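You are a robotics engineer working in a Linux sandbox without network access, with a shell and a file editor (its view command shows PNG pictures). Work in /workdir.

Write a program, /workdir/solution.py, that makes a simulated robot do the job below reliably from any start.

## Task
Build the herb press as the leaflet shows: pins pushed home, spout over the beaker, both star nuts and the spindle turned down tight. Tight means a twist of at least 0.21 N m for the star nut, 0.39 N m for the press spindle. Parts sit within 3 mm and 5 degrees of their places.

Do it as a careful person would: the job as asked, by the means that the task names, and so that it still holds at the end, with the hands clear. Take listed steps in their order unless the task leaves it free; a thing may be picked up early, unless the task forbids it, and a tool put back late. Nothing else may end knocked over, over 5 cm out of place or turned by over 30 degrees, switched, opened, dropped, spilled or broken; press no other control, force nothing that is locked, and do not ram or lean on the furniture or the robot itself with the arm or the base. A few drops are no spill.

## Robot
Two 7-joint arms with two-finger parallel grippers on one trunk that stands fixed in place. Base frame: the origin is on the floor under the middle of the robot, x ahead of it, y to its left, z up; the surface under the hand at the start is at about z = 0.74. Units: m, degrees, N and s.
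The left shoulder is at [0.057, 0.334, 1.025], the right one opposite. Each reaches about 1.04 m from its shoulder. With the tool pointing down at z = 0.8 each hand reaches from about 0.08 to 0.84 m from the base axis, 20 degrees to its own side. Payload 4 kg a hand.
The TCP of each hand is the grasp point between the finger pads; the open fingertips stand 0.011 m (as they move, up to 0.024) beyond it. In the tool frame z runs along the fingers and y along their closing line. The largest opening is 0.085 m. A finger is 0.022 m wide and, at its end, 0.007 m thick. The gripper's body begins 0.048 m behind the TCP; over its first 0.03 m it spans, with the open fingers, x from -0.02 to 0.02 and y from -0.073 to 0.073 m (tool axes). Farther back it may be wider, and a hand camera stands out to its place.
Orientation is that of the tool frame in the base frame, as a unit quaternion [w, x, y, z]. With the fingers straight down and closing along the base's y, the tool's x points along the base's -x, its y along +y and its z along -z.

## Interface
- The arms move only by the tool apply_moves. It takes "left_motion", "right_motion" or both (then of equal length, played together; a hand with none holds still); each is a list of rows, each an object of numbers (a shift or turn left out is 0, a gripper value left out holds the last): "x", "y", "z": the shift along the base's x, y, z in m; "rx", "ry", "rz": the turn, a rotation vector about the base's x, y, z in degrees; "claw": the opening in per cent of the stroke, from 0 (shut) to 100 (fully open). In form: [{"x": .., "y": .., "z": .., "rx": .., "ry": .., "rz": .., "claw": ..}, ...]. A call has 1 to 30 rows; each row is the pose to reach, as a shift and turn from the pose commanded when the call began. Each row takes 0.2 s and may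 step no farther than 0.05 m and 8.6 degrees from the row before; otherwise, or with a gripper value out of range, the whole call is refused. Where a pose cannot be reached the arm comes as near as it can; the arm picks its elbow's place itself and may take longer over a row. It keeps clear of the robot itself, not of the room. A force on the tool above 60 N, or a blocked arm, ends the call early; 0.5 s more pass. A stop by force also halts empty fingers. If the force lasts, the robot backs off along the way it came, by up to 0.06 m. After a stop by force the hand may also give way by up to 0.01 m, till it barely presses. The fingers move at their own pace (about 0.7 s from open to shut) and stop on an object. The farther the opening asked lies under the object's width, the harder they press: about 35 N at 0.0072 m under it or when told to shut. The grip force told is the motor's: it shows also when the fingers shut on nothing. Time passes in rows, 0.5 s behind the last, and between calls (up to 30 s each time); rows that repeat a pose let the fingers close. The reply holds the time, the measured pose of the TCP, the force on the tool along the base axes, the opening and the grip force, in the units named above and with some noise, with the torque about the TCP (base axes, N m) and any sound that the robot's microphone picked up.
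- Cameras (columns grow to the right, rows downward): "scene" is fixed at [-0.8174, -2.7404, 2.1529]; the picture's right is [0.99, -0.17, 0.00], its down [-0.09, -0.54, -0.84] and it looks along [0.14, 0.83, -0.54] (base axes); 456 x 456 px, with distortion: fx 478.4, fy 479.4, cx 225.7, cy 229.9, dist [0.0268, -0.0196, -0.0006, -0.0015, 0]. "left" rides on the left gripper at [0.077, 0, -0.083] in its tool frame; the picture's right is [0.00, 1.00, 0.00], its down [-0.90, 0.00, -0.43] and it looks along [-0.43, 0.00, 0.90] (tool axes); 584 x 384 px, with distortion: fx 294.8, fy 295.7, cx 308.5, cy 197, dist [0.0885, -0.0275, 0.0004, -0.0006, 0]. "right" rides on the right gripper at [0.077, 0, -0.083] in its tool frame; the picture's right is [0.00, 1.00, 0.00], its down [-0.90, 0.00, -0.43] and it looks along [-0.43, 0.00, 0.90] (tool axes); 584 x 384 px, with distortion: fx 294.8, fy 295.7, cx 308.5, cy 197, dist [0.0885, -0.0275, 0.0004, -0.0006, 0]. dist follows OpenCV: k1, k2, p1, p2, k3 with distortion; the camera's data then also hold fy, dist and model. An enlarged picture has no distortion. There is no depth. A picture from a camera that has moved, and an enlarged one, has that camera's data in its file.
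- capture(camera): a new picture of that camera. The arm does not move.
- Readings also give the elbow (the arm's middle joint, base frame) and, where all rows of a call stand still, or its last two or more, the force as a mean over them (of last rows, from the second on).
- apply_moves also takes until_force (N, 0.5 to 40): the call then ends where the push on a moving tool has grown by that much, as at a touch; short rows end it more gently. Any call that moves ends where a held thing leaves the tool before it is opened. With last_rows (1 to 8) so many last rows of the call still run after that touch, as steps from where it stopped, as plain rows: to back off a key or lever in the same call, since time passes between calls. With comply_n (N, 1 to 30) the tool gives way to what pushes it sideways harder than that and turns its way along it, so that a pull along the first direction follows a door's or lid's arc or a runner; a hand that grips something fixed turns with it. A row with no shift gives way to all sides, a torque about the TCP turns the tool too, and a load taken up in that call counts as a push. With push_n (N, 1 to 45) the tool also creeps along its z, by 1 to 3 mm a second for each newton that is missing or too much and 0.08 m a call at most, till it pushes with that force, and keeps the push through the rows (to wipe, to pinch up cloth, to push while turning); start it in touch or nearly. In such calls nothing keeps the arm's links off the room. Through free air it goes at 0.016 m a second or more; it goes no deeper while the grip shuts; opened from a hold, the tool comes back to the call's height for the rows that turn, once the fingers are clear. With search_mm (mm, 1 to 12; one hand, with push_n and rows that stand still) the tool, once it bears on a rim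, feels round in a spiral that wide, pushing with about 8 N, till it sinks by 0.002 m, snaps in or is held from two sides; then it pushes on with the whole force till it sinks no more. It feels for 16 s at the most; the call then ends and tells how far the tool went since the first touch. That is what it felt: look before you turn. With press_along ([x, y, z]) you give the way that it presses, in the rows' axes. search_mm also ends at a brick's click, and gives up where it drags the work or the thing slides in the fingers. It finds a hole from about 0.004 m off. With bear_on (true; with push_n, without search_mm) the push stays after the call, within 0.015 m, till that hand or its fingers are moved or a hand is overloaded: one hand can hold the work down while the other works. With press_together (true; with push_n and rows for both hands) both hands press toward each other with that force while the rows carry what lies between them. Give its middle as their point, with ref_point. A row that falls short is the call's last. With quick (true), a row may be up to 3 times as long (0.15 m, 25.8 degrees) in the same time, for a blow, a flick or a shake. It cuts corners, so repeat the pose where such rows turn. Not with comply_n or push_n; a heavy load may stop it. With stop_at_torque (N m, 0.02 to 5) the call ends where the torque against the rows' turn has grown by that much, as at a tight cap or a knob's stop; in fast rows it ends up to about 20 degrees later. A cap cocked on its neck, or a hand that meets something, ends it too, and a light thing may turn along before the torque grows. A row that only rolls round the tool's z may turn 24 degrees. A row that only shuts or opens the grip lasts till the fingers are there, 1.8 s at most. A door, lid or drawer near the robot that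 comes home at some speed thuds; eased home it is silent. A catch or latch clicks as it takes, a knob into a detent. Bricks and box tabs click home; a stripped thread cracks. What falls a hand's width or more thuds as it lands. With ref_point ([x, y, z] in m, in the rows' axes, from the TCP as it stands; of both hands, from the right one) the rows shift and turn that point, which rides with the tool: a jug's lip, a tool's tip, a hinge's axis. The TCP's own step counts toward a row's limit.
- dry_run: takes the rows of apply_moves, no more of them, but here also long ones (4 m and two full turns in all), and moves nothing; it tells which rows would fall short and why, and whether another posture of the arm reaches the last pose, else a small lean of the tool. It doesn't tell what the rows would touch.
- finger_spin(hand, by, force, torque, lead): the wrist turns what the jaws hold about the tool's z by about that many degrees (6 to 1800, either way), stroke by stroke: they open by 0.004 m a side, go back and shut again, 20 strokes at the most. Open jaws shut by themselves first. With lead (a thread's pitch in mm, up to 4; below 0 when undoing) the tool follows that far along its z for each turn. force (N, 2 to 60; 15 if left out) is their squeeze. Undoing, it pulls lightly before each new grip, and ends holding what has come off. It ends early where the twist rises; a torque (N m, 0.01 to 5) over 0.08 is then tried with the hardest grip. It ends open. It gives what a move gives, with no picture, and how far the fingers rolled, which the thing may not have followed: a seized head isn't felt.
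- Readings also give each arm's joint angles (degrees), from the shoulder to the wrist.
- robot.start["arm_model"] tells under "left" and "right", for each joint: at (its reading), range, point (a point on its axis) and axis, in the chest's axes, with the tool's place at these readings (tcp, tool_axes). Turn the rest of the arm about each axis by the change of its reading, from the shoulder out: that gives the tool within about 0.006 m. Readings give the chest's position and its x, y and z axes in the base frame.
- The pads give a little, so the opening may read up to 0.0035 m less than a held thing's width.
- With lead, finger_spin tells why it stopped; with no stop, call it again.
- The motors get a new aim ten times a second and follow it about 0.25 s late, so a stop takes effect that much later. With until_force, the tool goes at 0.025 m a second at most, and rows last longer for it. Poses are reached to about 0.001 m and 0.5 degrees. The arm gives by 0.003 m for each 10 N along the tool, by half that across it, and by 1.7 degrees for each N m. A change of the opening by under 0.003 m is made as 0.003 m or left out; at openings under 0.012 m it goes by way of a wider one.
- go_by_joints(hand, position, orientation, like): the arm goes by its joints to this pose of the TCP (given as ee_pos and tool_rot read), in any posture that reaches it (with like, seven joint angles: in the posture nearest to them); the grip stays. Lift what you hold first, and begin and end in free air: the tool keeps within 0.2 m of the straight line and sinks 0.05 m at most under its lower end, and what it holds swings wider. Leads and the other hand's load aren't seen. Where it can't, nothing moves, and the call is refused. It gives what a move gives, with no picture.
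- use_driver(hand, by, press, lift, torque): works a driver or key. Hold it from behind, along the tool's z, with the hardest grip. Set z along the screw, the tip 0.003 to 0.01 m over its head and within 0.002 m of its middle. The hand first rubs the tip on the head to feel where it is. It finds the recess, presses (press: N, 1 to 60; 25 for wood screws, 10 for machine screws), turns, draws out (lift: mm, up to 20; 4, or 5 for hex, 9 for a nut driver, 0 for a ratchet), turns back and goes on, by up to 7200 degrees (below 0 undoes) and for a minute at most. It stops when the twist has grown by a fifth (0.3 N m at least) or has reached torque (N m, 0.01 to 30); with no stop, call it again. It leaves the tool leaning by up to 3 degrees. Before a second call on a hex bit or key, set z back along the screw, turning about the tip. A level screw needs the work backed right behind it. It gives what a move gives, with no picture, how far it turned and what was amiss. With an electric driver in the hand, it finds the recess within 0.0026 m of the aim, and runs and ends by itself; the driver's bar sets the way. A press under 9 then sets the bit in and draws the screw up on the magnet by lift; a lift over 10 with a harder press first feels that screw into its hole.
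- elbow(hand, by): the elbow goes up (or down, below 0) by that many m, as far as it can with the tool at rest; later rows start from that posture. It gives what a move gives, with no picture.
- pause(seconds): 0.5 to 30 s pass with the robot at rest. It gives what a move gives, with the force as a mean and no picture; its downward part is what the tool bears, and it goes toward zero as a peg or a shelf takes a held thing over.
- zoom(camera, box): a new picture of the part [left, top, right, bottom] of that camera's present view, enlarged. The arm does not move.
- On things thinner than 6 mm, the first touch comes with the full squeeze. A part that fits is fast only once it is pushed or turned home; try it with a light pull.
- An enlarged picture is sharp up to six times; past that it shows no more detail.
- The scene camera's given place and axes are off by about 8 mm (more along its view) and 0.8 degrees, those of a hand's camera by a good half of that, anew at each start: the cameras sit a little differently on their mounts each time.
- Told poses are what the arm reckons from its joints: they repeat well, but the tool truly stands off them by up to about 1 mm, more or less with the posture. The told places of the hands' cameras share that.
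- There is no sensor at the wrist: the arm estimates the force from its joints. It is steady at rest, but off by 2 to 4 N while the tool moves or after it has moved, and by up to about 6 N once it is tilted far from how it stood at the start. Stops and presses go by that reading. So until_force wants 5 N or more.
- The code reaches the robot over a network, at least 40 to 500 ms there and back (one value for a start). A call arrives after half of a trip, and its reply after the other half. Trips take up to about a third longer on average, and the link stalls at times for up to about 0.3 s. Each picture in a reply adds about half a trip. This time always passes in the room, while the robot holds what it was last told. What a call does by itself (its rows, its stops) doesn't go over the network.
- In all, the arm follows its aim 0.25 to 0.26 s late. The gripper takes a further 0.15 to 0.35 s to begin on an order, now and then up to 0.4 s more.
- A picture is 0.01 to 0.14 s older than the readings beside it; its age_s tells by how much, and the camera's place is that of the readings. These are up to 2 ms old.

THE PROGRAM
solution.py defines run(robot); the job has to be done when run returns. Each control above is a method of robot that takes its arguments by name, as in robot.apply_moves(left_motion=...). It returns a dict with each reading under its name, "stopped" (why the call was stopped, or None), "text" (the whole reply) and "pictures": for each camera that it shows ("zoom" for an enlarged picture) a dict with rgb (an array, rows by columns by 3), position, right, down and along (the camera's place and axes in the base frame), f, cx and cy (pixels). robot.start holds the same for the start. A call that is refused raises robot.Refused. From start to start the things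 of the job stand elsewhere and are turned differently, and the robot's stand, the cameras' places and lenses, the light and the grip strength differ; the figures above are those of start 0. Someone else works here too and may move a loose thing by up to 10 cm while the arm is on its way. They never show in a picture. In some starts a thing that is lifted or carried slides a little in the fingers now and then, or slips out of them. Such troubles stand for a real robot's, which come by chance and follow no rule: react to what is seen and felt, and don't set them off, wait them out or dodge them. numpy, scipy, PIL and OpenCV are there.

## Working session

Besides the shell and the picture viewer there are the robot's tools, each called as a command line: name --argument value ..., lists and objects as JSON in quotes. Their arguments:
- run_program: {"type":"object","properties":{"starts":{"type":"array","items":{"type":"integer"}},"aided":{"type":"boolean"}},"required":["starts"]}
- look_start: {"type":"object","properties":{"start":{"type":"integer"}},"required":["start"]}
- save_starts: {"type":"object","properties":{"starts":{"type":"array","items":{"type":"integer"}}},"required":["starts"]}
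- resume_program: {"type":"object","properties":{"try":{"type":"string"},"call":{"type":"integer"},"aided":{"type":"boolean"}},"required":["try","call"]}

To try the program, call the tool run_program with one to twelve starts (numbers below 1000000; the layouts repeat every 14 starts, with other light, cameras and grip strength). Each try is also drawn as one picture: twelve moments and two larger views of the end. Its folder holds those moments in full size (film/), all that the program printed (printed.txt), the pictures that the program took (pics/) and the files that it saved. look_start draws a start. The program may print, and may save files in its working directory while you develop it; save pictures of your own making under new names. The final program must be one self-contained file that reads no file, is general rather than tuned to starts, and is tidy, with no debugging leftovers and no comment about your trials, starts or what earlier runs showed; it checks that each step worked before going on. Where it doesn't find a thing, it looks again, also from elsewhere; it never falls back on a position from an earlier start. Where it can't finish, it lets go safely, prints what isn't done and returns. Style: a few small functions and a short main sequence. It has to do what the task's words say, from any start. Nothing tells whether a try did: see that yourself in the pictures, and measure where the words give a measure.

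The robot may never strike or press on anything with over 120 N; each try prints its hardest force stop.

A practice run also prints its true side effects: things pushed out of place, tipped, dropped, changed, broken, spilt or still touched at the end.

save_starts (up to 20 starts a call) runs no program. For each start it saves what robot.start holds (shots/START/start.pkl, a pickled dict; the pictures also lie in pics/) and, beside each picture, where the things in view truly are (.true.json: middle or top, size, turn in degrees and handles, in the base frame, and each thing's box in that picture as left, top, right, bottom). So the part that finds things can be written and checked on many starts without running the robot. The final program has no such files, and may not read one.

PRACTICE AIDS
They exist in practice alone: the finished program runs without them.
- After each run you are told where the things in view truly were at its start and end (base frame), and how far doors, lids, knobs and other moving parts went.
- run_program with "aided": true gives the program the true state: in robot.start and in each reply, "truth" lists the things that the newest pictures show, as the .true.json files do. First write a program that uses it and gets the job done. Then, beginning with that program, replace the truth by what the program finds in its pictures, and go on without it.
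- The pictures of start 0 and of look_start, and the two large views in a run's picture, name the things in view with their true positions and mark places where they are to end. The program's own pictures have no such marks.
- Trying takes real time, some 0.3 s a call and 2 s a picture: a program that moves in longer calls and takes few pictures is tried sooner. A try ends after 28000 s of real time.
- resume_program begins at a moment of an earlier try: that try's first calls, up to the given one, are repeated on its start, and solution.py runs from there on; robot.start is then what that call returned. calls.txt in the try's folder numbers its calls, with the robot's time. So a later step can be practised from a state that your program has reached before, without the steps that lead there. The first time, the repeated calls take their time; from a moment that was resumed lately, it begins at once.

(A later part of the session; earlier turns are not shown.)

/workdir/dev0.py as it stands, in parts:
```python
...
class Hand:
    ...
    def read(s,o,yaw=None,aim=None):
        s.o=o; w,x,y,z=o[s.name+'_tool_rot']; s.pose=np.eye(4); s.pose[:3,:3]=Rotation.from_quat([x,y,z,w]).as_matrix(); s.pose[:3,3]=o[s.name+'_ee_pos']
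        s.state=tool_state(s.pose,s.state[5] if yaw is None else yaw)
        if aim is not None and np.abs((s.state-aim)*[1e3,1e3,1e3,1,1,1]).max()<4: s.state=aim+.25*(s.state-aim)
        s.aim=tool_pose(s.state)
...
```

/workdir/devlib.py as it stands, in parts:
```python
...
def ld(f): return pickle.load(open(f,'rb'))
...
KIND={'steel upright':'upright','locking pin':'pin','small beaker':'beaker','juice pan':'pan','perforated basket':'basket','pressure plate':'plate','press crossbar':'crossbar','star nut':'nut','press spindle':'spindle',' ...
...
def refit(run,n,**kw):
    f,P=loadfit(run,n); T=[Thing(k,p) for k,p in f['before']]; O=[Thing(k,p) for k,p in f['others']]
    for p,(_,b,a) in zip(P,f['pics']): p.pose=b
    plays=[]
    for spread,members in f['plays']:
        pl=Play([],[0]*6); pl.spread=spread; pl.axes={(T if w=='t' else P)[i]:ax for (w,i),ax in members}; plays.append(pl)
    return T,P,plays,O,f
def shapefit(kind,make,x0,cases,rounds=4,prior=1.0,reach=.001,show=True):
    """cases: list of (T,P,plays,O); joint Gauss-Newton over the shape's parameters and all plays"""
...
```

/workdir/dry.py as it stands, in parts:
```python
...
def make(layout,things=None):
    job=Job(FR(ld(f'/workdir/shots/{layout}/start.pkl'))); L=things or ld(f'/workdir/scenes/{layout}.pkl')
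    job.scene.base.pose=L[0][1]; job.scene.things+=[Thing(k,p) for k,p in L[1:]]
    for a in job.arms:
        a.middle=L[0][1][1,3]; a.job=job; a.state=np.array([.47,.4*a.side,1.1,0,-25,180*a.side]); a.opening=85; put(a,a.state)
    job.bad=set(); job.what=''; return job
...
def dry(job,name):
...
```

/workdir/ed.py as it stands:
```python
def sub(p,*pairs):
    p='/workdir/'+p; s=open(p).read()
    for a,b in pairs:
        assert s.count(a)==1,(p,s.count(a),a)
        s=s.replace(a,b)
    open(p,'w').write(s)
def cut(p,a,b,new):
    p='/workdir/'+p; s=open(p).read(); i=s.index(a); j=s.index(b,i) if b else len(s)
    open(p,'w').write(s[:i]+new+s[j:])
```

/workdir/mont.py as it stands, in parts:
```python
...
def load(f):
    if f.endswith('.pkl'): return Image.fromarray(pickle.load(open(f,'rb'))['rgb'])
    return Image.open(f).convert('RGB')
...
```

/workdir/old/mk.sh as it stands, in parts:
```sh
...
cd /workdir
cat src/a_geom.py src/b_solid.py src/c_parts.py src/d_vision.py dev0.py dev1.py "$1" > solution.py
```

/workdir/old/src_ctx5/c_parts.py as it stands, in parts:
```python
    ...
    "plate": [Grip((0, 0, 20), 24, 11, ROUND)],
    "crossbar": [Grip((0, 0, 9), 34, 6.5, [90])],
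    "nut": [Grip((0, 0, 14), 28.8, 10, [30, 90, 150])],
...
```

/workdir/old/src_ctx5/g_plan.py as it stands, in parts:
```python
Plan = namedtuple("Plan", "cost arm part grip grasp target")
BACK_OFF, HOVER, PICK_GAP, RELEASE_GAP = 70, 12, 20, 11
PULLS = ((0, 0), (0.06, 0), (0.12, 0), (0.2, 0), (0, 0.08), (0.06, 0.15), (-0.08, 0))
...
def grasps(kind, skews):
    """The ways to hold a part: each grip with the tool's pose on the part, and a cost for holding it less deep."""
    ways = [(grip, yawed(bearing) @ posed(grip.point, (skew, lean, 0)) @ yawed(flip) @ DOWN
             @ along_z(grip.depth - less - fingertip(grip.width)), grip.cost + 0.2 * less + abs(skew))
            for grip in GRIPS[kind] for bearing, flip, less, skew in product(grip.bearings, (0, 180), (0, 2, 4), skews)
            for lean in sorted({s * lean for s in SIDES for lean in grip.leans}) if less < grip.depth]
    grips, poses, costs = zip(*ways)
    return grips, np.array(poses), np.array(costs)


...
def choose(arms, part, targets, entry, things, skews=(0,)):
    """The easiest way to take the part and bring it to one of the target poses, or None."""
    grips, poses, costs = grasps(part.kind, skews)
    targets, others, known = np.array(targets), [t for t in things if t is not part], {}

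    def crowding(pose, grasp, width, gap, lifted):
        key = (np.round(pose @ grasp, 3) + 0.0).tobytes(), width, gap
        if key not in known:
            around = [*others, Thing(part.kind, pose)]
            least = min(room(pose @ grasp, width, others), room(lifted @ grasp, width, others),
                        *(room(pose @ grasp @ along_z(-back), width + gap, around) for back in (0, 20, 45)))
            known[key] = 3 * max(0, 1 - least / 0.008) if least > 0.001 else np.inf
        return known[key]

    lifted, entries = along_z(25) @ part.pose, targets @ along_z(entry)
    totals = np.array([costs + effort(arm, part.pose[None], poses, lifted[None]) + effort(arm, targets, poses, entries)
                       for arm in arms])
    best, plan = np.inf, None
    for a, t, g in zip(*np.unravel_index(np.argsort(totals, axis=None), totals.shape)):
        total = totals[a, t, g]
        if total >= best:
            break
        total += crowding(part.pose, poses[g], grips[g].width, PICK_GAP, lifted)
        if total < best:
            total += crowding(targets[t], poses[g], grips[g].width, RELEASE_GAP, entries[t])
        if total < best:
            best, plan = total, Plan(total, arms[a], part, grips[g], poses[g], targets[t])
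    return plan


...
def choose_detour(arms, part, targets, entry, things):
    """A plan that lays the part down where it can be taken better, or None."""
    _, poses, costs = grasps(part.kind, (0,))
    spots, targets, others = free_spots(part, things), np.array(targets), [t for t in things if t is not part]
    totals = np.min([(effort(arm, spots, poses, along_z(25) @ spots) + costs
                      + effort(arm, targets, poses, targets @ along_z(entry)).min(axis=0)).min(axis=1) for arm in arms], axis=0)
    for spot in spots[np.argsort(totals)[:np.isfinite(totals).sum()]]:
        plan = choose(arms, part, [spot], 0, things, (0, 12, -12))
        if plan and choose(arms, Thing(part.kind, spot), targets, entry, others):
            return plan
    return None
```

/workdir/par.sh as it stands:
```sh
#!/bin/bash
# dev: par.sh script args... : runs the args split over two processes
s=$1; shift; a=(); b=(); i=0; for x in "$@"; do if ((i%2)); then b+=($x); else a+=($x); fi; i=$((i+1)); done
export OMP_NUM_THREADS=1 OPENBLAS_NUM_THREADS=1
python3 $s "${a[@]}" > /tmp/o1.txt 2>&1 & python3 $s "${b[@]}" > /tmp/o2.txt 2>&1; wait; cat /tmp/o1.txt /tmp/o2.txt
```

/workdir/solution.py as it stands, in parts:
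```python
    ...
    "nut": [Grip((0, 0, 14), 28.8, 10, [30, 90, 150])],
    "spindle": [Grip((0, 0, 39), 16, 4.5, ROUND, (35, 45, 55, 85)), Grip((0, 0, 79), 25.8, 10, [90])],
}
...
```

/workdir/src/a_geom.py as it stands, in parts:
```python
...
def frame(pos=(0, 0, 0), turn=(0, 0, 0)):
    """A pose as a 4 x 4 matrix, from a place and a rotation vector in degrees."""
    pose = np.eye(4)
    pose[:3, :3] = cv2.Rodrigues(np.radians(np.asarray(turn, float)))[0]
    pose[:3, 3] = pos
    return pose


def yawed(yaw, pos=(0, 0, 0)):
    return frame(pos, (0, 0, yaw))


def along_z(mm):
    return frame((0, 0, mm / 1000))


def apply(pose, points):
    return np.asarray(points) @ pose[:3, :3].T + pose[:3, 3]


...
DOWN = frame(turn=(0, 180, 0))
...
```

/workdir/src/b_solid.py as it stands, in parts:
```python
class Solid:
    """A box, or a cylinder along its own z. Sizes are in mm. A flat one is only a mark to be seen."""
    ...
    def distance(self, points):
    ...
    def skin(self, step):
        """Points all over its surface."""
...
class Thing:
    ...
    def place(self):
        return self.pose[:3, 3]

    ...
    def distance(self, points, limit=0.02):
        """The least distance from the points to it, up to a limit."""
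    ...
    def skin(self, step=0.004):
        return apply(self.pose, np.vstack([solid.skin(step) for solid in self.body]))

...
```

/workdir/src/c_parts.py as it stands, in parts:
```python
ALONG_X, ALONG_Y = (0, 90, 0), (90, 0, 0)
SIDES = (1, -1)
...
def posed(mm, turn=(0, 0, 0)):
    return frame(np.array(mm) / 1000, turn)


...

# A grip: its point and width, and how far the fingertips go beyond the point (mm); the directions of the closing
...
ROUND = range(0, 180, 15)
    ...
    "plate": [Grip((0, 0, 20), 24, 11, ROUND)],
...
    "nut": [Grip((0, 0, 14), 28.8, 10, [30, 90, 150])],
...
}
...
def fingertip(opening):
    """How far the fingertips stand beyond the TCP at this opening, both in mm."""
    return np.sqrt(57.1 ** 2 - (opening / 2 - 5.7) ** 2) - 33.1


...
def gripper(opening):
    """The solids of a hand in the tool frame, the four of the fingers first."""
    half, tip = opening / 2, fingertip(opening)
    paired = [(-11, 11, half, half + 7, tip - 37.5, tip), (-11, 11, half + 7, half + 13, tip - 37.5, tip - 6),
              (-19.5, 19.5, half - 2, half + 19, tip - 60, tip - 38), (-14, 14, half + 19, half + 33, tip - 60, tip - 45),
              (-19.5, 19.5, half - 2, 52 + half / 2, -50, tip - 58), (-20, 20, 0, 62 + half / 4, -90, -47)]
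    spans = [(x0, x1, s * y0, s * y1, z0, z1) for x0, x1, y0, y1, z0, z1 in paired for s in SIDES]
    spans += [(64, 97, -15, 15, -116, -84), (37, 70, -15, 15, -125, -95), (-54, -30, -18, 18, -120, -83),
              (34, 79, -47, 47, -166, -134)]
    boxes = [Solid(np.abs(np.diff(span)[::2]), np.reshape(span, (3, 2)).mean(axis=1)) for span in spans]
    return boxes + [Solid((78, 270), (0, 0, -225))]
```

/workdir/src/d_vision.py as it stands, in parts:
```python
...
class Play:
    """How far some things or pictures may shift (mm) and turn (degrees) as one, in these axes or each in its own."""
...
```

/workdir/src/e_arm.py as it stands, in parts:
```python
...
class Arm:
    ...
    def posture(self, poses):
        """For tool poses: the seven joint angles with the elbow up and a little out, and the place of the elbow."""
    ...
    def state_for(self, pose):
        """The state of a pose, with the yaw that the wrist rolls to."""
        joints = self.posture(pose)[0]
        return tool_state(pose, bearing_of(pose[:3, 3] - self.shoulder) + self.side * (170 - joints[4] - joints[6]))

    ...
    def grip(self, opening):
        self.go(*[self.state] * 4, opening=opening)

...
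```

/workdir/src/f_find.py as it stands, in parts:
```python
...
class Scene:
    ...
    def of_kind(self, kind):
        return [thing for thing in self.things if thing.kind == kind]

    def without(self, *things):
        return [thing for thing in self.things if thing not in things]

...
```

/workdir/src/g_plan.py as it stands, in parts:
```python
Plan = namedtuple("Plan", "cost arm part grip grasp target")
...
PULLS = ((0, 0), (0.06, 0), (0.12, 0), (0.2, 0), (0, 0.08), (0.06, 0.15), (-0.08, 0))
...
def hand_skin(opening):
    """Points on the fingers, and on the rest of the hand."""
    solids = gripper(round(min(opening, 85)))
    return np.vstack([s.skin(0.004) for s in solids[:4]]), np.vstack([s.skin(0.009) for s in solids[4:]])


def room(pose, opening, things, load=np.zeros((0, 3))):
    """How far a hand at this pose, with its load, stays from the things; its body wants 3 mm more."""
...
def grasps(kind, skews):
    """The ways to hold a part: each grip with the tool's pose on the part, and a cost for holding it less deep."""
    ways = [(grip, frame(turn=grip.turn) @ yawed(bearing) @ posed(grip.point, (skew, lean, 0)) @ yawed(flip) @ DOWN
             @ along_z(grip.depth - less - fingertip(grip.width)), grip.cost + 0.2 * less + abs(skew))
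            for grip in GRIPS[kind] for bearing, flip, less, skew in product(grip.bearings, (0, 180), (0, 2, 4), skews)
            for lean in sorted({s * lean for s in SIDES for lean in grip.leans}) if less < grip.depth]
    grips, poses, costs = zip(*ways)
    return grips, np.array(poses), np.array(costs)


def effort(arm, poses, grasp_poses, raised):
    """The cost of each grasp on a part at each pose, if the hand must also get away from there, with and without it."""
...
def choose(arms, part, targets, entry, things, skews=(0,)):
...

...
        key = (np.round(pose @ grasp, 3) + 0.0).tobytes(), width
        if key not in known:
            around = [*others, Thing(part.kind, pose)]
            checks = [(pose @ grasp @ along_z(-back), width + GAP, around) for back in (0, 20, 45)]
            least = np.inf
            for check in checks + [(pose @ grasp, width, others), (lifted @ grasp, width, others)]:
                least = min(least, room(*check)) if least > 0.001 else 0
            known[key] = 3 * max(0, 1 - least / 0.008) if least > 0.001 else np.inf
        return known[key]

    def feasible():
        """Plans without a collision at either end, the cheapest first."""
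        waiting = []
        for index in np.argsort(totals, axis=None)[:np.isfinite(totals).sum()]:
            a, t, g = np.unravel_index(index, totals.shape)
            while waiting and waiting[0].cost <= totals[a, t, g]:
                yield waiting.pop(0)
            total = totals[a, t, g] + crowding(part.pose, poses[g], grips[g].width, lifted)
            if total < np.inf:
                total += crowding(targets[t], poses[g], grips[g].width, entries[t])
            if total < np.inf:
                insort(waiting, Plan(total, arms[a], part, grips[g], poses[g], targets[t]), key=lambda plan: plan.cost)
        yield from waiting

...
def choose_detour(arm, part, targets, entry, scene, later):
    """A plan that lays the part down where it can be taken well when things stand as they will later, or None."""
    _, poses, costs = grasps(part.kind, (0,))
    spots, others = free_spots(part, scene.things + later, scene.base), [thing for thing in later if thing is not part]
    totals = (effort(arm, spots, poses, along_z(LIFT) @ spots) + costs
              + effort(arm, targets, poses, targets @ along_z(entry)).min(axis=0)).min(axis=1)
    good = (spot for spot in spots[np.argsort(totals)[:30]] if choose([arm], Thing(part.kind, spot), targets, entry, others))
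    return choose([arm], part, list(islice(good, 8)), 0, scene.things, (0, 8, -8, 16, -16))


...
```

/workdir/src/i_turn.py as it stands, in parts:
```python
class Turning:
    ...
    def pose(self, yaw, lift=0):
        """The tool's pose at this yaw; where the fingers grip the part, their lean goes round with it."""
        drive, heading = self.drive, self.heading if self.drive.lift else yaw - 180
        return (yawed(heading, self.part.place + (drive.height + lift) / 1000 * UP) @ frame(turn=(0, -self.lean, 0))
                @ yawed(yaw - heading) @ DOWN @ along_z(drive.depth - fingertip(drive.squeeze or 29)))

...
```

View /workdir/v/a.png

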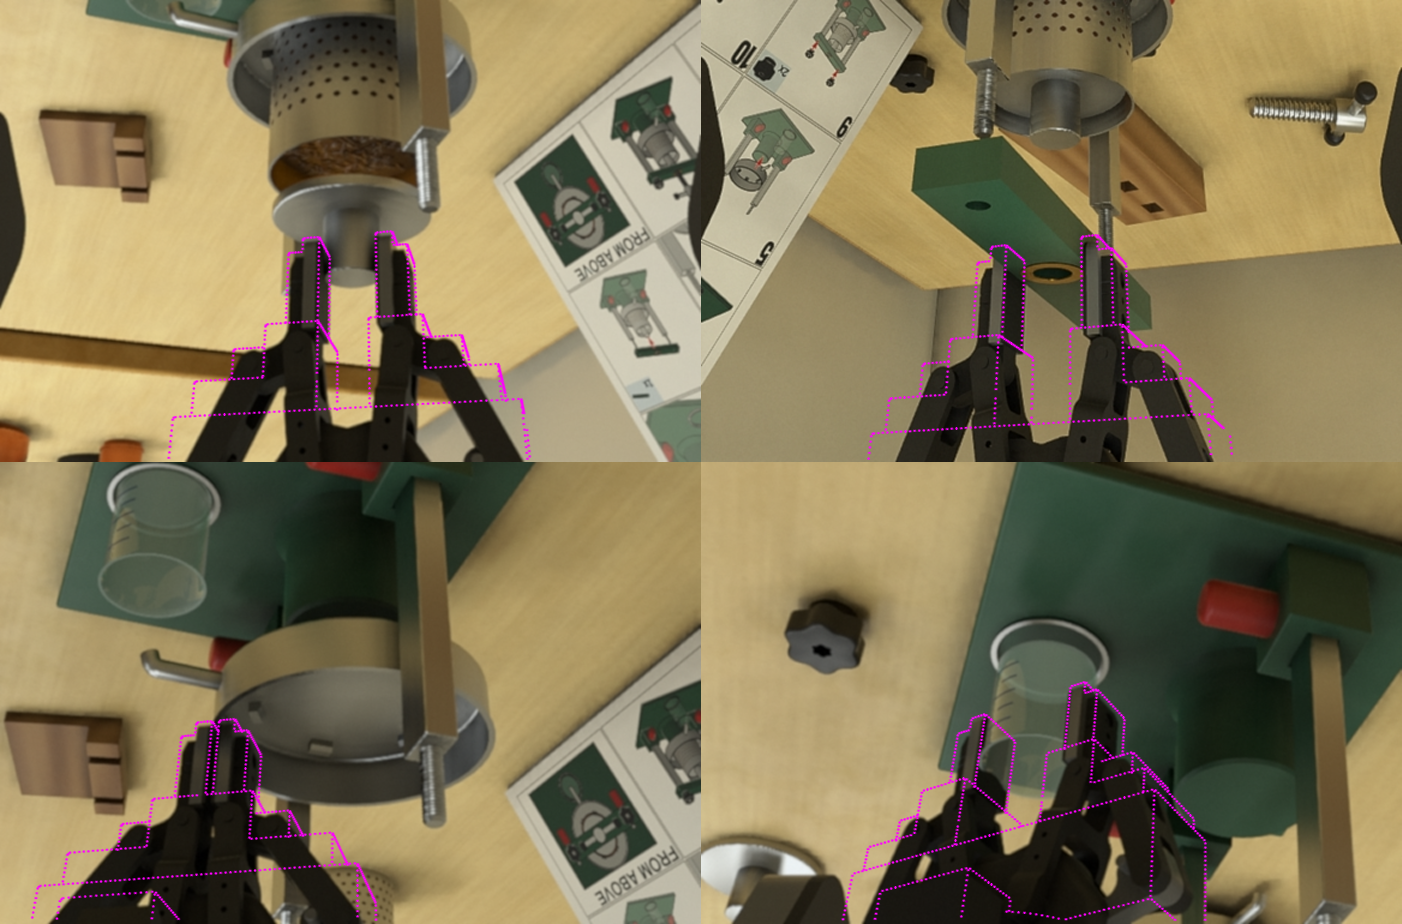

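```bash
cd /workdir && python3 - <<'E'
from ed import *
sub('src/c_parts.py',
('''# A grip: its point and width, and how far the fingertips go beyond the point (mm); the directions of the closing
# line round the part's axis and the tool's leans from that axis (degrees); the opening to ask for (mm).
Grip = namedtuple("Grip", "point width depth bearings leans squeeze cost", defaults=[(0, 12, 25, 35, 45), 0, 0])''',
'''# A grip: its point and width, and how far the fingertips go beyond the point (mm); the directions of the closing
# line round an axis and the tool's leans from that axis (degrees); the opening to ask for (mm); a cost; and the turn
# that takes the part's own axis to that axis.
Grip = namedtuple("Grip", "point width depth bearings leans squeeze cost turn",
                  defaults=[(0, 12, 25, 35, 45), 0, 0, (0, 0, 0)])'''),
('''    "crossbar": [Grip((0, 0, 9), 34, 6.5, [90])],''',
'''    "crossbar": [Grip((off, 0, 9), 34, 6.5, [90, 270], cost=off / 10) for off in (0, 30, 60)],'''),
('''    "spindle": [Grip((0, 0, 39), 16, 4.5, ROUND, (35, 45, 55, 85)), Grip((0, 0, 79), 25.8, 10, [90])],''',
'''    "spindle": [Grip((0, 0, 39), 16, 4.5, ROUND, (35, 45, 55, 85, 100, 115)), Grip((0, 0, 79), 25.8, 10, [90])]
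    + [Grip((50 * s, 79.3, 0), 15.6, 6, [90], cost=6, turn=ALONG_X) for s in SIDES],'''))
sub('src/g_plan.py',
('BACK_OFF, LIFT, HOVER, PICK_GAP, RELEASE_GAP = 70, 45, 12, 20, 11','BACK_OFF, LIFT, HOVER, GAP = 70, 45, 12, 12'),
('(grip, yawed(bearing) @ posed(grip.point','(grip, frame(turn=grip.turn) @ yawed(bearing) @ posed(grip.point'),
('def crowding(pose, grasp, width, gap, lifted):','def crowding(pose, grasp, width, lifted):'),
('.tobytes(), width, gap','.tobytes(), width'),
('width + gap, around','width + GAP, around'),
('grips[g].width, PICK_GAP, lifted','grips[g].width, lifted'),
('grips[g].width, RELEASE_GAP, entries','grips[g].width, entries'),
('(0, 12, -12)','(0, 8, -8, 16, -16)'))
sub('src/h_job.py',('PICK_GAP','GAP'),('RELEASE_GAP','GAP'))
E
time ./par.sh dry.py 3 10 13 1
```

```text
layout 3
   prep           pan      right w4 cost 2.1 [ 752. -261.] [   0.    0. -260.] [  59.   28.   65. -101.] -> [ 703. -305.] [   0.    0. -200.] [ 64.  28.  63. -34.]
   prep           spindle  left  w16 cost 5.0 [759.  11.] [-12. -14. 175.] [ 32.  21.  58. -23.] -> [539. 410.] [-18.   3. 115.] [87. 10. 51. 70.]
   ok 33+13s []
layout 13
   FAILED 8crossbar no hand can take the crossbar as it lies [] 22s
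layout 10
   prep           pan      right w4 cost 2.7 [ 787. -192.] [   0.    0. -267.] [  43.   26.   73. -109.] -> [ 516. -193.] [  -0.    0. -147.] [96. 35. 47. -6.]
   prep           spindle  left  w15 cost 22.0 [839. 349.] [ -7. -29. 172.] [41. 17. 41. 14.] -> [490. 460.] [-9. 29. 22.] [ 77.  17.  78. 151.]
   ok 35+12s []
layout 1
   ok 11+16s []
real	1m13.486s
user	2m20.952s
sys	0m0.898s
```

```bash
cd /workdir && cat > /tmp/q3.py <<'E'
exec(open('/workdir/dry.py').read().split("if __name__")[0])
job=make(13); sc=job.scene; sc.things=[t for t in sc.things if t.kind!='upright']; part=sc.of_kind('crossbar')[0]; arm=job.arms[0]
grips,poses,costs=grasps('crossbar',(0,8,-8,16,-16)); 
e=effort(arm,part.pose[None],poses,(along_z(LIFT)@part.pose)[None])[0]
others=sc.without(part)
rows=[]
for g in np.flatnonzero(np.isfinite(e)):
    P=part.pose@poses[g]
    r=[room(P@along_z(-b),46,sc.things) for b in (0,20,45)]+[room(P,34,others)]
    rows.append((min(r),np.array(r)*1000,e[g],costs[g],arm.state_for(P)[3:].round(),arm.posture(P)[0][3]))
rows.sort(key=lambda r:-r[0])
for r in rows[:10]: print(r[1:])
print(len(rows)); print(part.pose,sc.of_kind('rest')[0].pose)
E
python3 /tmp/q3.py
```

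```text
(array([-1000.  ,    -9.4 ,     1.38, -1000.  ]), np.float64(5.061853248774725), np.float64(16.0), array([ 34., -17.,  88.]), np.float64(31.659463991721722))
(array([-1000.  ,    -6.25,     2.61, -1000.  ]), np.float64(3.1424967041413536), np.float64(16.0), array([ 24., -17.,  88.]), np.float64(38.710357460347154))
(array([-1000.  ,     0.36,     3.87, -1000.  ]), np.float64(1.7041597499862589), np.float64(16.0), array([ 11., -16.,  88.]), np.float64(43.62147881876129))
(array([-1000.  ,     4.58,     5.01, -1000.  ]), np.float64(1.2946824515551238), np.float64(16.0), array([ -1., -16.,  88.]), np.float64(44.78656487472691))
(array([-1000.  ,     0.36,     4.98, -1000.  ]), np.float64(1.7421209356472396), np.float64(16.0), array([-13., -16.,  88.]), np.float64(42.9007980923307))
(array([-1000.  ,    -4.  ,     4.37, -1000.  ]), np.float64(3.242472346649013), np.float64(16.0), array([-26., -15.,  88.]), np.float64(37.07595043752765))
(array([-1000.  ,    -9.4 ,     3.55, -1000.  ]), np.float64(5.232425693179044), np.float64(16.0), array([-36., -15.,  88.]), np.float64(28.96019308723396))
(array([-1000.  ,    -7.84,     0.89, -1000.  ]), np.float64(5.050977707529167), np.float64(16.4), array([ 34., -17.,  88.]), np.float64(31.812857729987634))
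(array([-1000.  ,    -5.51,     2.56, -1000.  ]), np.float64(3.1356836142468496), np.float64(16.4), array([ 24., -17.,  88.]), np.float64(38.87891423150991))
(array([-1000.  ,     2.24,     3.89, -1000.  ]), np.float64(1.6974945548630622), np.float64(16.4), array([ 11., -16.,  88.]), np.float64(43.80300368613261))
252
[[ 1.    0.04  0.    0.83]
 [-0.04  1.    0.    0.31]
 [ 0.    0.    1.    0.74]
 [ 0.    0.    0.    1.  ]] [[ 1.    0.01  0.    0.74]
 [-0.01  1.    0.    0.33]
 [ 0.    0.    1.    0.74]
 [ 0.    0.    0.    1.  ]]
```

```bash
cd /workdir && sed -i 's/(0,8,-8,16,-16)/(9,-9,10,-10,11,-11)/' /tmp/q3.py && python3 /tmp/q3.py | head -8; python3 - <<'E'
exec(open('/workdir/dry.py').read().split("if __name__")[0])
job=make(13); sc=job.scene; part=sc.of_kind('crossbar')[0]; arm=job.arms[0]; rest=sc.of_kind('rest')[0]
print(part.place,rest.place)
for sk in (7,8,9,10,12):
  for less in (4,6):
    P=part.pose@yawed(90)@posed((0,0,9),(sk,0,0))@DOWN@along_z(6.5-less-fingertip(34))
    if P[0,2]<0: P=part.pose@yawed(90)@posed((0,0,9),(-sk,0,0))@DOWN@along_z(6.5-less-fingertip(34))
    f,b=(apply(P,p) for p in hand_skin(46)); f2,_=(apply(P,p) for p in hand_skin(34))
    print(sk,less,'fold',arm.posture(P)[0][3].round(),arm.posture(along_z(45)@P)[0][3].round(),'table',((f[:,2].min()-.74)*1000).round(1),((f2[:,2].min()-.74)*1000).round(1),'rest',round(rest.distance(f)*1000,1),round(rest.distance(b)*1000,1))
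E
```

```text
(array([-0.34,  8.98, 13.87, -0.83]), np.float64(2.113125437207036), np.float64(10.8), array([ -0., -10.,  88.]), np.float64(27.784351720984912))
(array([-0.34,  8.98, 13.87, -0.83]), np.float64(2.1131254372070347), np.float64(10.8), array([ -0., -10., 268.]), np.float64(27.784351720984912))
(array([-0.34,  8.98, 13.87, -0.83]), np.float64(2.1131254372070347), np.float64(10.8), array([ -0., -10., 268.]), np.float64(27.784351720984912))
(array([-0.34,  8.98, 13.87, -0.83]), np.float64(2.113125437207036), np.float64(10.8), array([ -0., -10.,  88.]), np.float64(27.784351720984912))
(array([-0.34,  9.93, 14.4 , -0.83]), np.float64(2.1747053496683693), np.float64(13.8), array([ -0., -10.,  88.]), np.float64(27.121521217630335))
(array([-0.34,  9.93, 14.4 , -0.83]), np.float64(2.1747053496683693), np.float64(13.8), array([ -0., -10., 268.]), np.float64(27.121521217630335))
(array([-1.06,  8.04, 13.4 , -0.83]), np.float64(2.1297799867903295), np.float64(13.8), array([ -0., -10., 268.]), np.float64(27.603593521144532))
(array([-1.06,  8.04, 13.4 , -0.83]), np.float64(2.1297799867903295), np.float64(13.8), array([ -0., -10.,  88.]), np.float64(27.603593521144532))
[0.83 0.31 0.74] [0.74 0.33 0.74]
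7 4 fold 12.0 0.0 table 4.4 3.6 rest 10.9 4.6
7 6 fold 12.0 0.0 table 6.4 5.6 rest 11.0 5.0
8 4 fold 19.0 14.0 table 3.9 3.2 rest 10.3 4.0
8 6 fold 19.0 14.0 table 5.9 5.2 rest 10.2 4.1
9 4 fold 24.0 20.0 table 3.4 2.8 rest 9.8 3.5
9 6 fold 24.0 20.0 table 5.3 4.8 rest 9.5 3.3
10 4 fold 28.0 25.0 table 2.9 2.4 rest 9.2 2.7
10 6 fold 28.0 25.0 table 4.8 4.3 rest 8.9 2.6
12 4 fold 35.0 32.0 table 1.8 1.6 rest 8.2 0.4
12 6 fold 35.0 32.0 table 3.8 3.5 rest 7.8 1.5
```

```bash
cd /workdir && python3 - <<'E'
from ed import *
sub('src/g_plan.py',('(0, 8, -8, 16, -16)','(0, 5, -5, 10, -10, 15, -15)'),
('[s.skin(0.004) for s in solids[:4]]), np.vstack([s.skin(0.009) for s in solids[4:]]','[s.skin(0.005) for s in solids[:8]]), np.vstack([s.skin(0.009) for s in solids[8:]]'))
sub('src/c_parts.py',('the four of the fingers first','the eight of the fingers first'))
E
time ./par.sh dry.py 13 10
```

```text
layout 13
   prep           crossbar left  w34 cost 16.5 [830. 308.] [ -0. -10. 268.] [ 28.  27.  70. -96.] -> [657. 530.] [ -0. -10. 268.] [ 77.  31.  44. -89.]
   11spindle      spindle  left  w16 cost 14.2 [501. 471.] [ 10.  30. 181.] [ 56.  34.  93. -10.] -> [697.  50.] [-53. -14. 105.] [ 77. -40.  45.  98.]
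   ok 11+12s []
layout 10
   prep           pan      right w4 cost 2.7 [ 787. -192.] [   0.    0. -267.] [  43.   26.   73. -109.] -> [ 516. -193.] [  -0.    0. -147.] [96. 35. 47. -6.]
   prep           spindle  left  w15 cost 18.9 [839. 349.] [ -4. -30. 172.] [43. 22. 39.  9.] -> [490. 460.] [-12.  28.  22.] [ 78.  16.  77. 153.]
   ok 35+12s []
real	0m47.664s
user	1m10.513s
sys	0m0.694s
```

```bash
cd /workdir && grep -n -B6 -A8 -E "Trouble" runs/024_start3/printed.txt | cut -c1-260 | head -60; head -c 1500 runs/024_start3/calls.txt
```

```text
49-[c247 t426 p61]  confirm 0.85 [-0.6 -0.8  0.   0.   0.  -0.3] w24.4
50-[c250 t430 p62]  confirm 0.78 [0.  0.1 0.  0.  0.  0.1] w24.4
51-[c254 t435 p63]  confirm 0.71 [0.4 0.9 0.  0.  0.  0.3] w3.2
52-[c256 t439 p63] stop {} stopped in row 6 (right hand): the held thing left the tool; the commanded pose is now the measured one
53-[c256 t439 p63] FAILED in plan : the pan has slipped out of the fingers 
54-[c256 t439 p63] FAILED in mount : the pan has slipped out of the fingers 
55:Trouble: the pan has slipped out of the fingers.
56-[c291 t488 p71] found 17s base(697,-49) leaflet(333,301) rest(753,258) cradle(583,-424) basket(745,-458) crossbar(494,121) spindle(763,11) plate(596,-240) nut(496,-46) nut(540,267) pan(700,-276)
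57-[c291 t488 p71] PLAN pan right w 4 [ 700.76 -276.14] [   0.    0. -230.] [ -0.  -0. -60.] cost 7.3 cpu 2.8
58-[c300 t530 p72]  confirm 0.83 [-0.2 -0.1  0.   0.   0.  -0.1] w24.4
59-[c303 t534 p73]  confirm 0.82 [-0.   0.3  0.   0.   0.   0. ] w24.4
60-[c307 t540 p74]  confirm 0.75 [-1.2 -1.2  0.   0.   0.  -0.1] w3.2
61-[c316 t559 p76]  observe 0.75 base 0.87 [-1.2 -0.1  0.5 -0.2  0.8  0.1] base [697.41 -49.62] 0.2
62-[c321 t563 p78]  observe 0.75 base 0.87 [ 0.3 -0.3 -0.1  0.   0.1 -0. ] base [697.64 -49.61] 0.22
63-[c323 t567 p78]  insert True [ 0.3 -0.6 -0.5  0.  -0.2 -0. ] F [-1.3 -1.8  4.4]
--
118-[c848 t1616 p133] stop {'stop_at_torque': 0.4} stopped in row 9 (right hand): the torque grew by the amount asked; the commanded pose is now the measured one
119-[c853 t1622 p133]  wring True yaw -121 M 0.57 w 28.8
120-[c853 t1622 p133] TIGHT nut right lean 6 over floor 1.1
121-[c861 t1629 p135]  observe 0.79 base 0.98 [ 0.1 -0.3 -0.3  0.1  0.9  1.5] base [697.74 -49.37] 0.07
122-[c861 t1629 p135] FAILED in plan : no hand can take the spindle as it lies 
123-[c861 t1629 p135] FAILED in mount : no hand can take the spindle as it lies 
124:Trouble: no hand can take the spindle as it lies.
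125-[c896 t1712 p143] found 2s base(697,-49) leaflet(334,301) rest(753,257) cradle(582,-424) spindle(762,11)
126-[c896 t1712 p143] FAILED in plan : no hand can take the spindle as it lies 
127-[c896 t1712 p143] FAILED in mount : no hand can take the spindle as it lies 
128:Trouble: no hand can take the spindle as it lies.
129-[c928 t1790 p151] found 2s base(697,-49) leaflet(334,301) rest(753,258) cradle(582,-423) spindle(762,11)
130-[c928 t1790 p151] FAILED in plan : no hand can take the spindle as it lies 
131-[c928 t1790 p151] FAILED in mount : no hand can take the spindle as it lies 
132:Trouble: no hand can take the spindle as it lies.
133-[c960 t1861 p159] found 2s base(697,-49) leaflet(333,301) rest(753,258) cradle(582,-424) spindle(762,11)
134-[c960 t1861 p159] FAILED in plan : no hand can take the spindle as it lies 
135-[c960 t1861 p159] FAILED in mount : no hand can take the spindle as it lies 
136:Trouble: no hand can take the spindle as it lies.
137-[c992 t1934 p167] found 2s base(697,-50) leaflet(333,301) rest(753,257) cradle(582,-424) spindle(762,10)
138-[c992 t1934 p167] FAILED in plan : no hand can take the spindle as it lies 
139-[c992 t1934 p167] FAILED in mount : no hand can take the spindle as it lies 
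140:Trouble: no hand can take the spindle as it lies.
141-[c1024 t2011 p175] found 2s base(697,-49) leaflet(333,301) rest(753,258) cradle(583,-424) spindle(763,11)
142-[c1024 t2011 p175] Traceback (most recent call last):
143-  File "solution.py", line 1178, in run
144-    try: _run(_Robot(robot))
145-         ~~~~^^^^^^^^^^^^^^^
146-  File "solution.py", line 1105, in run
147-    persist(job, Job.mount, step)
148-    ~~~~~~~^^^^^^^^^^^^^^^^^^^^^^
1 4.6 s apply_moves
2 6.2 s apply_moves
3 7.1 s go_by_joints
4 11.8 s apply_moves
5 13.7 s apply_moves
6 17.1 s go_by_joints
7 20.2 s apply_moves
8 21.3 s pause
9 21.4 s zoom
10 24.1 s apply_moves
11 25.2 s pause
12 25.3 s zoom
13 28.4 s apply_moves
14 29.5 s pause
15 29.6 s zoom
16 32.5 s apply_moves
17 33.6 s pause
18 33.7 s zoom
19 36.9 s apply_moves
20 38.0 s pause
21 38.0 s zoom
22 40.6 s apply_moves
23 41.7 s pause
24 41.8 s zoom
25 44.2 s apply_moves
26 45.3 s pause
27 45.4 s zoom
28 48.3 s apply_moves
29 49.4 s pause
30 49.5 s zoom
31 55.3 s apply_moves
32 56.4 s pause
33 56.5 s zoom
34 60.1 s apply_moves
35 61.2 s pause
36 61.3 s zoom
37 63.0 s apply_moves
38 64.1 s pause
39 64.1 s zoom
40 67.6 s apply_moves
41 68.6 s pause
42 68.7 s zoom
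43 72.5 s apply_moves
44 78.2 s apply_moves
45 79.3 s pause
46 79.4 s zoom
47 83.3 s apply_moves
48 84.5 s pause
49 84.6 s zoom
50 86.1 s apply_moves
51 87.2 s pause
52 87.3 s zoom
53 90.7 s apply_moves
54 91.8 s pause
55 91.9 s zoom
56 95.0 s apply_moves
57 125.4 s apply_moves
58 129.6 s apply_moves
59 130.3 s apply_moves
60 133.7 s go_by_joints
61 135.2 s apply_moves
62 138.0 s apply_moves
63 138.8 s apply_moves
64 139.9 s pause
65 139.9 s zoom
66 142.8 s apply_moves
67 144.0 s pause
68 144.0 s zoom
69 146.3 s apply_moves
70 148.1 s apply_moves
71 149.2 s pause
72 149.3 s zoom
73 151.9 s apply_moves
74 153.3 s apply_moves
75 155.2 s apply_moves
76 157.4 s apply_moves
77 158.5 s pause
78 158.5 s zoom
79 159.7 s pause
80 159.8 s zoo
```

```bash
cd /workdir && python3 - <<'E'
exec(open('/workdir/devlib.py').read())
for run in ('024_start5','024_start3','024_start0','024_start1'):
    last={}
    for f in sorted(glob.glob(f'/workdir/runs/{run}/p[0-9]*.pkl')):
        d=ld(f)
        for t in d['truth'] or []:
            k=KIND.get(t['name'])
            if k in('plate','pan','basket','beaker','crossbar','spindle','rest','cradle','leaflet'):
                c=np.array(t['centre'])
                if k in last and np.linalg.norm(c-last[k][0])>.004 and c[2]<.78: print(run,k,last[k][1],last[k][0],'->',f[-7:-4],c,t['yaw'],d['hand'],d['tool'][:3,3].round(2))
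                last[k]=c,f[-7:-4]
E
grep -B8 -A3 Trouble runs/024_start5/printed.txt | cut -c1-170 | head -24
```

```text
024_start5 beaker 060 [ 0.508 -0.05   0.786] -> 061 [ 0.508 -0.049  0.776] -121.0 right [ 0.51 -0.05  0.87]
024_start5 plate 085 [ 0.391 -0.301  0.756] -> 086 [ 0.393 -0.366  0.756] -2.0 right [ 0.39 -0.3   0.81]
024_start3 beaker 058 [ 0.608 -0.05   0.786] -> 059 [ 0.608 -0.049  0.776] -93.0 right [ 0.61 -0.05  0.86]
024_start3 pan 063 [ 0.768 -0.258  0.757] -> 064 [ 0.717 -0.273  0.756] 100.0 left [0.45 0.12 1.1 ]
024_start0 beaker 062 [0.508 0.1   0.786] -> 063 [0.509 0.1   0.776] -68.0 left [0.51 0.1  0.86]
024_start1 beaker 116 [0.508 0.101 0.786] -> 117 [0.508 0.1   0.776] 33.0 right [0.51 0.1  0.86]
[c315 t579 p82]  observe 0.84 base 0.85 [ 0.   0.1  0.2  0.  -0.   0. ] base [597.72 -49.17] 0.07
[c317 t584 p82]  insert True [-0.5 -0.2  0.4  0.1  0.2  0. ] F [-0.5  0.2 -1.8]
[c324 t592 p84]  observe 0.81 base 0.88 [-0.4 -0.3 -0.3 -0.6  0.3 -1.6] base [597.92 -49.15] 0.04
[c324 t592 p84] SEATED basket [ -0.9   1.4   0.2  -0.    0.9 -91.6] cpu 7
[c324 t592 p84] PLAN plate right w 24 [ 390.7  -300.79] [   0.    0. -209.] [  -0.   -0. -225.] cost 4.8 cpu 4.5
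[c329 t607 p85]  confirm 0.78 [0.2 0.3 0.  0.  0.  0. ] w44.5
[c332 t611 p86] FAILED in confirm : the plate is not where it was {'plate': 0.08}
[c332 t611 p86] FAILED in mount : the plate is not where it was 
Trouble: the plate is not where it was.
[c367 t670 p94] found 3s base(597,-48) leaflet(899,-70) rest(678,239) cradle(505,-329) crossbar(508,200) spindle(651,318) nut(414,-68) nut(410,258) plate(392,-366)
[c367 t670 p94] PLAN plate right w 24 [ 392.46 -366.09] [  -0.    0. -159.] [ -0.  -0. -60.] cost 4.7 cpu 4.4
[c376 t698 p95]  confirm 0.80 [-0.  0.  0.  0.  0. -0.] w44.5
--
[c851 t1662 p136]  wring False yaw -144 M 0.31 w 28.5
[c852 t1665 p136] stop {'stop_at_torque': 0.4} stopped in row 5 (right hand): the torque grew by the amount asked; the commanded pose is now the measured one
[c856 t1670 p136]  wring True yaw -155 M 0.64 w 28.8
[c856 t1670 p136] TIGHT nut right lean 0 over floor 1.0
[c864 t1679 p138]  observe 0.76 base 0.91 [ 0.  -0.2 -0.3 -0.8 -0.6  1.9] base [597.86 -49.18] -0.02
[c864 t1679 p138] PLAN spindle left w 16 [651.93 318.15] [-38. -40. 316.] [-14. -53. -15.] cost 22.0 cpu 2.7
[c872 t1698 p138] stop {} stopped in row 4 (left hand): the arm was blocked (upper arm on something outside); the commanded pose is now the measured one
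[c872 t1698 p138] FAILED in mount : the left arm was stopped: stopped in row 4 (left hand): the arm was blocked (upper arm on something outside); the commanded pose is no
Trouble: the left arm was stopped: stopped in row 4 (left hand): the arm was blocked (upper arm on something outside); the commanded pose is now the measured one.
[c908 t1761 p146] found 2s base(597,-49) leaflet(899,-71) rest(678,238) cradle(505,-329) spindle(651,317)
[c908 t1761 p146] PLAN spindle left w 16 [651.97 317.67] [-38. -40. 317.] [-14. -53. -15.] cost 22.1 cpu 2.5
```

```bash
cd /workdir && cp -r src old/src_ctx6 && python3 - <<'E'
import json,glob
d=json.load(open('shots/0/pics/000_scene.true.json')) if glob.glob('shots/0/pics/000_scene.true.json') else None
for t in (d if isinstance(d,list) else d.get('things',d)): print({k:v for k,v in t.items() if k in('name','size','centre','top')})
E
grep -h SEATED runs/024*/printed.txt | sed -e 's/^\[[^]]*\]//' | sort | cut -c1-70
```

```text
{'name': 'steel upright', 'centre': [0.653, 0.509, 0.838], 'size': [0.02, 0.012, 0.18]}
{'name': 'locking pin', 'centre': [0.478, -0.28, 0.757], 'size': [0.018, 0.018, 0.068]}
{'name': 'steel upright', 'centre': [0.662, 0.455, 0.838], 'size': [0.02, 0.012, 0.18]}
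{'name': 'locking pin', 'centre': [0.46, -0.333, 0.757], 'size': [0.018, 0.018, 0.068]}
{'name': 'small beaker', 'centre': [0.415, -0.012, 0.765], 'size': [0.043, 0.043, 0.051]}
{'name': 'juice pan', 'centre': [0.591, -0.12, 0.756], 'size': [0.117, 0.15, 0.033]}
{'name': 'perforated basket', 'centre': [0.611, -0.25, 0.775], 'size': [0.076, 0.076, 0.07]}
{'name': 'pressure plate', 'centre': [0.438, -0.144, 0.756], 'size': [0.069, 0.069, 0.032]}
{'name': 'press crossbar', 'centre': [0.374, 0.134, 0.748], 'size': [0.2, 0.034, 0.016]}
{'name': 'star nut', 'centre': [0.599, 0.266, 0.75], 'size': [0.033, 0.029, 0.02]}
{'name': 'star nut', 'centre': [0.773, 0.265, 0.75], 'size': [0.033, 0.029, 0.02]}
{'name': 'press spindle', 'centre': [0.502, 0.419, 0.751], 'size': [0.116, 0.026, 0.089]}
{'name': 'drilled rest', 'centre': [0.666, 0.425, 0.76], 'size': [0.23, 0.08, 0.04]}
{'name': 'herb press base', 'centre': [0.565, 0.1, 0.774], 'size': [0.21, 0.185, 0.068]}
{'name': 'pin cradle', 'centre': [0.464, -0.305, 0.749], 'size': [0.1, 0.071, 0.019]}
 SEATED basket [  0.1   0.3  -0.2  -0.1   0.7 -88.8] cpu 8
 SEATED basket [ -0.9   1.4   0.2  -0.    0.9 -91.6] cpu 7
 SEATED basket [-0.1  0.1 -0.3  0.6  0.3  7.8] cpu 8
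 SEATED basket [-0.5  0.8 -0.1  0.7  0.5 76.4] cpu 9
 SEATED beaker [  0.3   0.5   1.9  -0.1  -0.1 -88.5] cpu 7
 SEATED beaker [ -0.1   0.1   1.7  -0.1   0.6 117. ] cpu 8
 SEATED beaker [ -0.1   0.2   2.    0.6   0.1 178.3] cpu 8
 SEATED beaker [ 0.7 -0.2  2.   0.3 -0.   1.7] cpu 9
 SEATED crossbar [   0.8    0.2    0.7   -0.1   -0.1 -179.9] cpu 3
 SEATED crossbar [  0.7  -0.1   0.7  -0.3   0.  179.9] cpu 3
 SEATED crossbar [  1.    0.2   0.6   0.    0.1 180. ] cpu 3
 SEATED crossbar [ 0.9  0.9  0.8 -0.   0.2 -0. ] cpu 5
 SEATED nut [   0.2    0.5    1.3   -1.    -0.6 -105.9] cpu 8
 SEATED nut [  0.1  -1.1   1.3   0.2   1.2 120.6] cpu 5
 SEATED nut [  0.2   0.6   1.7   0.7   0.7 -74.8] cpu 6
 SEATED nut [  0.5  -0.2   1.   -1.2  -0.5 -44.9] cpu 8
 SEATED nut [  0.6  -0.7   1.1  -1.   -0.3 -90.5] cpu 5
 SEATED nut [ 0.9  0.2  1.4 -0.7  0.8 61.3] cpu 10
 SEATED nut [ 1.1  0.3  1.6  0.9 -0.  16.1] cpu 7
 SEATED nut [-0.2 -0.7  1.  -0.6  0.9 29.9] cpu 6
 SEATED pan [ 0.2  0.5 -0.2  0.1  0.2  0.1] cpu 8
 SEATED pan [ 0.3 -0.  -0.5  0.2  0.2 -0.2] cpu 9
 SEATED pan [ 0.5 -0.2 -0.4  0.1  0.1 -0.1] cpu 8
 SEATED pan [-0.1  0.5 -0.2  0.1  0.1 -0.1] cpu 13
 SEATED pin [  0.5   0.3   0.8   0.6   2.1 -29.2] cpu 3
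 SEATED pin [ -0.2   0.1   0.1  -0.1   0.  -29.8] cpu 3
 SEATED pin [ -0.6  -0.4   0.2  -0.2  -0.2 -29.1] cpu 4
 SEATED pin [ -0.8  -0.3   0.1  -0.    0.2 -29.8] cpu 4
 SEATED pin [ 0.  -0.3  0.5  1.3  1.3 16.9] cpu 6
 SEATED pin [-0.8  0.6 -0.1 -0.2  1.7  0.2] cpu 5
 SEATED pin [-0.9  0.5  0.2 -0.2  2.   0.2] cpu 5
 SEATED pin [-1.3  0.6 -0.2 -2.3  3.   1.3] cpu 6
 SEATED plate [   0.6    1.3    0.9    0.    -0.7 -163.4] cpu 6
 SEATED plate [ 0.4  0.   0.7 -0.3  0.1 28. ] cpu 7
 SEATED plate [ 0.6  0.8  0.7 -0.3 -0.1 63.4] cpu 6
 SEATED plate [-0.2  0.6  1.1 -0.   0.1 60.1] cpu 8
 SEATED spindle [   1.1    0.3    1.8    0.3   -0.  -169.1] cpu 4
 SEATED upright [  0.1   0.6  -0.3  -0.   -0.1 179.6] cpu 7
 SEATED upright [  0.3   0.3   0.5  -0.1  -0.1 179.5] cpu 9
 SEATED upright [ 0.2  1.2  0.7  0.3 -0.   0.8] cpu 6
 SEATED upright [ 0.3 -0.3  0.8 -0.1 -0.1 -2.3] cpu 3
 SEATED upright [ 0.3 -0.5 -0.3 -0.1 -0.1 -0.9] cpu 3
 SEATED upright [ 0.4  0.8 -0.4  0.2 -0.2 -0.2] cpu 2
 SEATED upright [ 0.4 -0.1  0.4 -0.1 -0.1 -1. ] cpu 4
 SEATED upright [ 0.5  0.2  0.1 -0.2 -0.1 -0.2] cpu 2
```

```bash
cd /workdir && sed -n 60,90p devlib.py; cat > /tmp/b1.py <<'E'
exec(open('/workdir/devlib.py').read())
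cases=[]
for run in ('024_start0','024_start1','024_start3','024_start5'):
    for f in sorted(glob.glob(f'/workdir/runs/{run}/f[0-9]*.pkl')):
        d=ld(f); k,p=d['after'][-1]
        if k!='beaker' or p[2,3]>.755: continue
        if len(d['pics'])==2 and len(d['plays'])<7: continue
        T,P,plays,O,_=refit(run,int(f[-7:-4]))
        for t,(k,p) in zip(T,d['after']): t.pose=p.copy()
        for pic_,(_,b,a) in zip(P,d['pics']): pic_.pose=a
        b=T[-1]; b.pose=frame((*b.place[:2],.74 if len(P)==1 else .75))
        if len(P)==2 and len(T)>6: continue
        cases.append(([b],P,[Play([b],(2,2,0,0,0,0))],O+T[:-1]))
print(len(cases))
mk=lambda d,z0,D,z1,bore:[Solid((d,z1-2-z0),(0,0,(z1-2+z0)/2),bore=40,rims=(-1,),clear=True),Solid((D,2),(0,0,z1-1),bore=bore,rims=(1,),clear=True)]
shapefit('beaker',mk,[42.8,0,46,51.3,40],cases,rounds=6,prior=2,reach=.0012)
E
python3 /tmp/b1.py
```

```text
        for T,P,plays,O in cases:
            s=fit(T,P,plays,O,[reach]*len(T)) ; A=[];R=[];W=[]
            for t in T:
                if t.kind==kind: sh.append(s[T.index(t)])
                for p in P:
                    oth=[o for o in (*T,*O) if o is not t]; o=Outline(t,p,oth)
                    if not len(o.points): continue
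                    o.match(0); J=np.zeros((len(o.points),len(x)))
                    if t.kind==kind:
                        for k in range(len(x)):
                            o2=Outline(Thing(kind,t.pose,make(*(x+1e-3*np.eye(len(x))[k]))),p,oth)
                            if len(o2.points)==len(o.points): J[:,k]=((o2.pixels()-o.pixels())*o.normals).sum(1)/1e-3
                    places=apply(t.pose,o.points); local=apply(inverse(p.pose),places)
                    pull=np.c_[o.normals,-(o.normals*local[:,:2]).sum(1)/local[:,2]]; pull=(pull*p.f/local[:,2:])@p.pose[:3,:3].T
                    A.append(np.hstack([J]+[q.lever(t,places,pull)-q.lever(p,places,pull) for q in plays])); R.append(o.misses()); W.append(o.weight/(1+(o.misses()/1.5)**2)**2/2.25)
            A,R,W=np.vstack(A),np.hstack(R),np.hstack(W); H=(A.T*W)@A; g=(A.T*W)@R; n=len(x); C=inverse(H[n:,n:]+np.eye(len(H)-n))
            N+=H[:n,:n]-H[:n,n:]@C@H[n:,:n]; b+=g[:n]-H[:n,n:]@C@g[n:]
        x=x+np.linalg.solve(N,b)
        if show: print(x.round(2),np.round(sh,2))
    put(x); return x
16
[42.89  0.25 46.29 51.39 40.05] [0.67 0.61 0.57 0.62 0.67 0.68 0.65 0.69 0.62 0.62 0.61 0.67 0.65 0.62 0.58 0.61]
[42.96  0.38 46.39 51.46 40.08] [0.7  0.68 0.63 0.65 0.68 0.68 0.68 0.69 0.67 0.68 0.62 0.68 0.68 0.67 0.63 0.63]
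[42.98  0.5  46.4  51.53 40.1 ] [0.71 0.69 0.65 0.65 0.67 0.66 0.69 0.69 0.67 0.7  0.65 0.68 0.68 0.68 0.65 0.63]
[42.97  0.61 46.38 51.61 40.12] [0.7  0.7  0.66 0.66 0.66 0.65 0.69 0.69 0.67 0.7  0.66 0.68 0.68 0.68 0.66 0.64]
[42.96  0.7  46.35 51.67 40.13] [0.7  0.7  0.66 0.66 0.66 0.64 0.69 0.69 0.67 0.7  0.66 0.69 0.68 0.69 0.66 0.64]
[42.94  0.81 46.33 51.74 40.15] [0.7  0.7  0.67 0.66 0.66 0.64 0.69 0.7  0.67 0.7  0.66 0.69 0.68 0.68 0.66 0.64]
```

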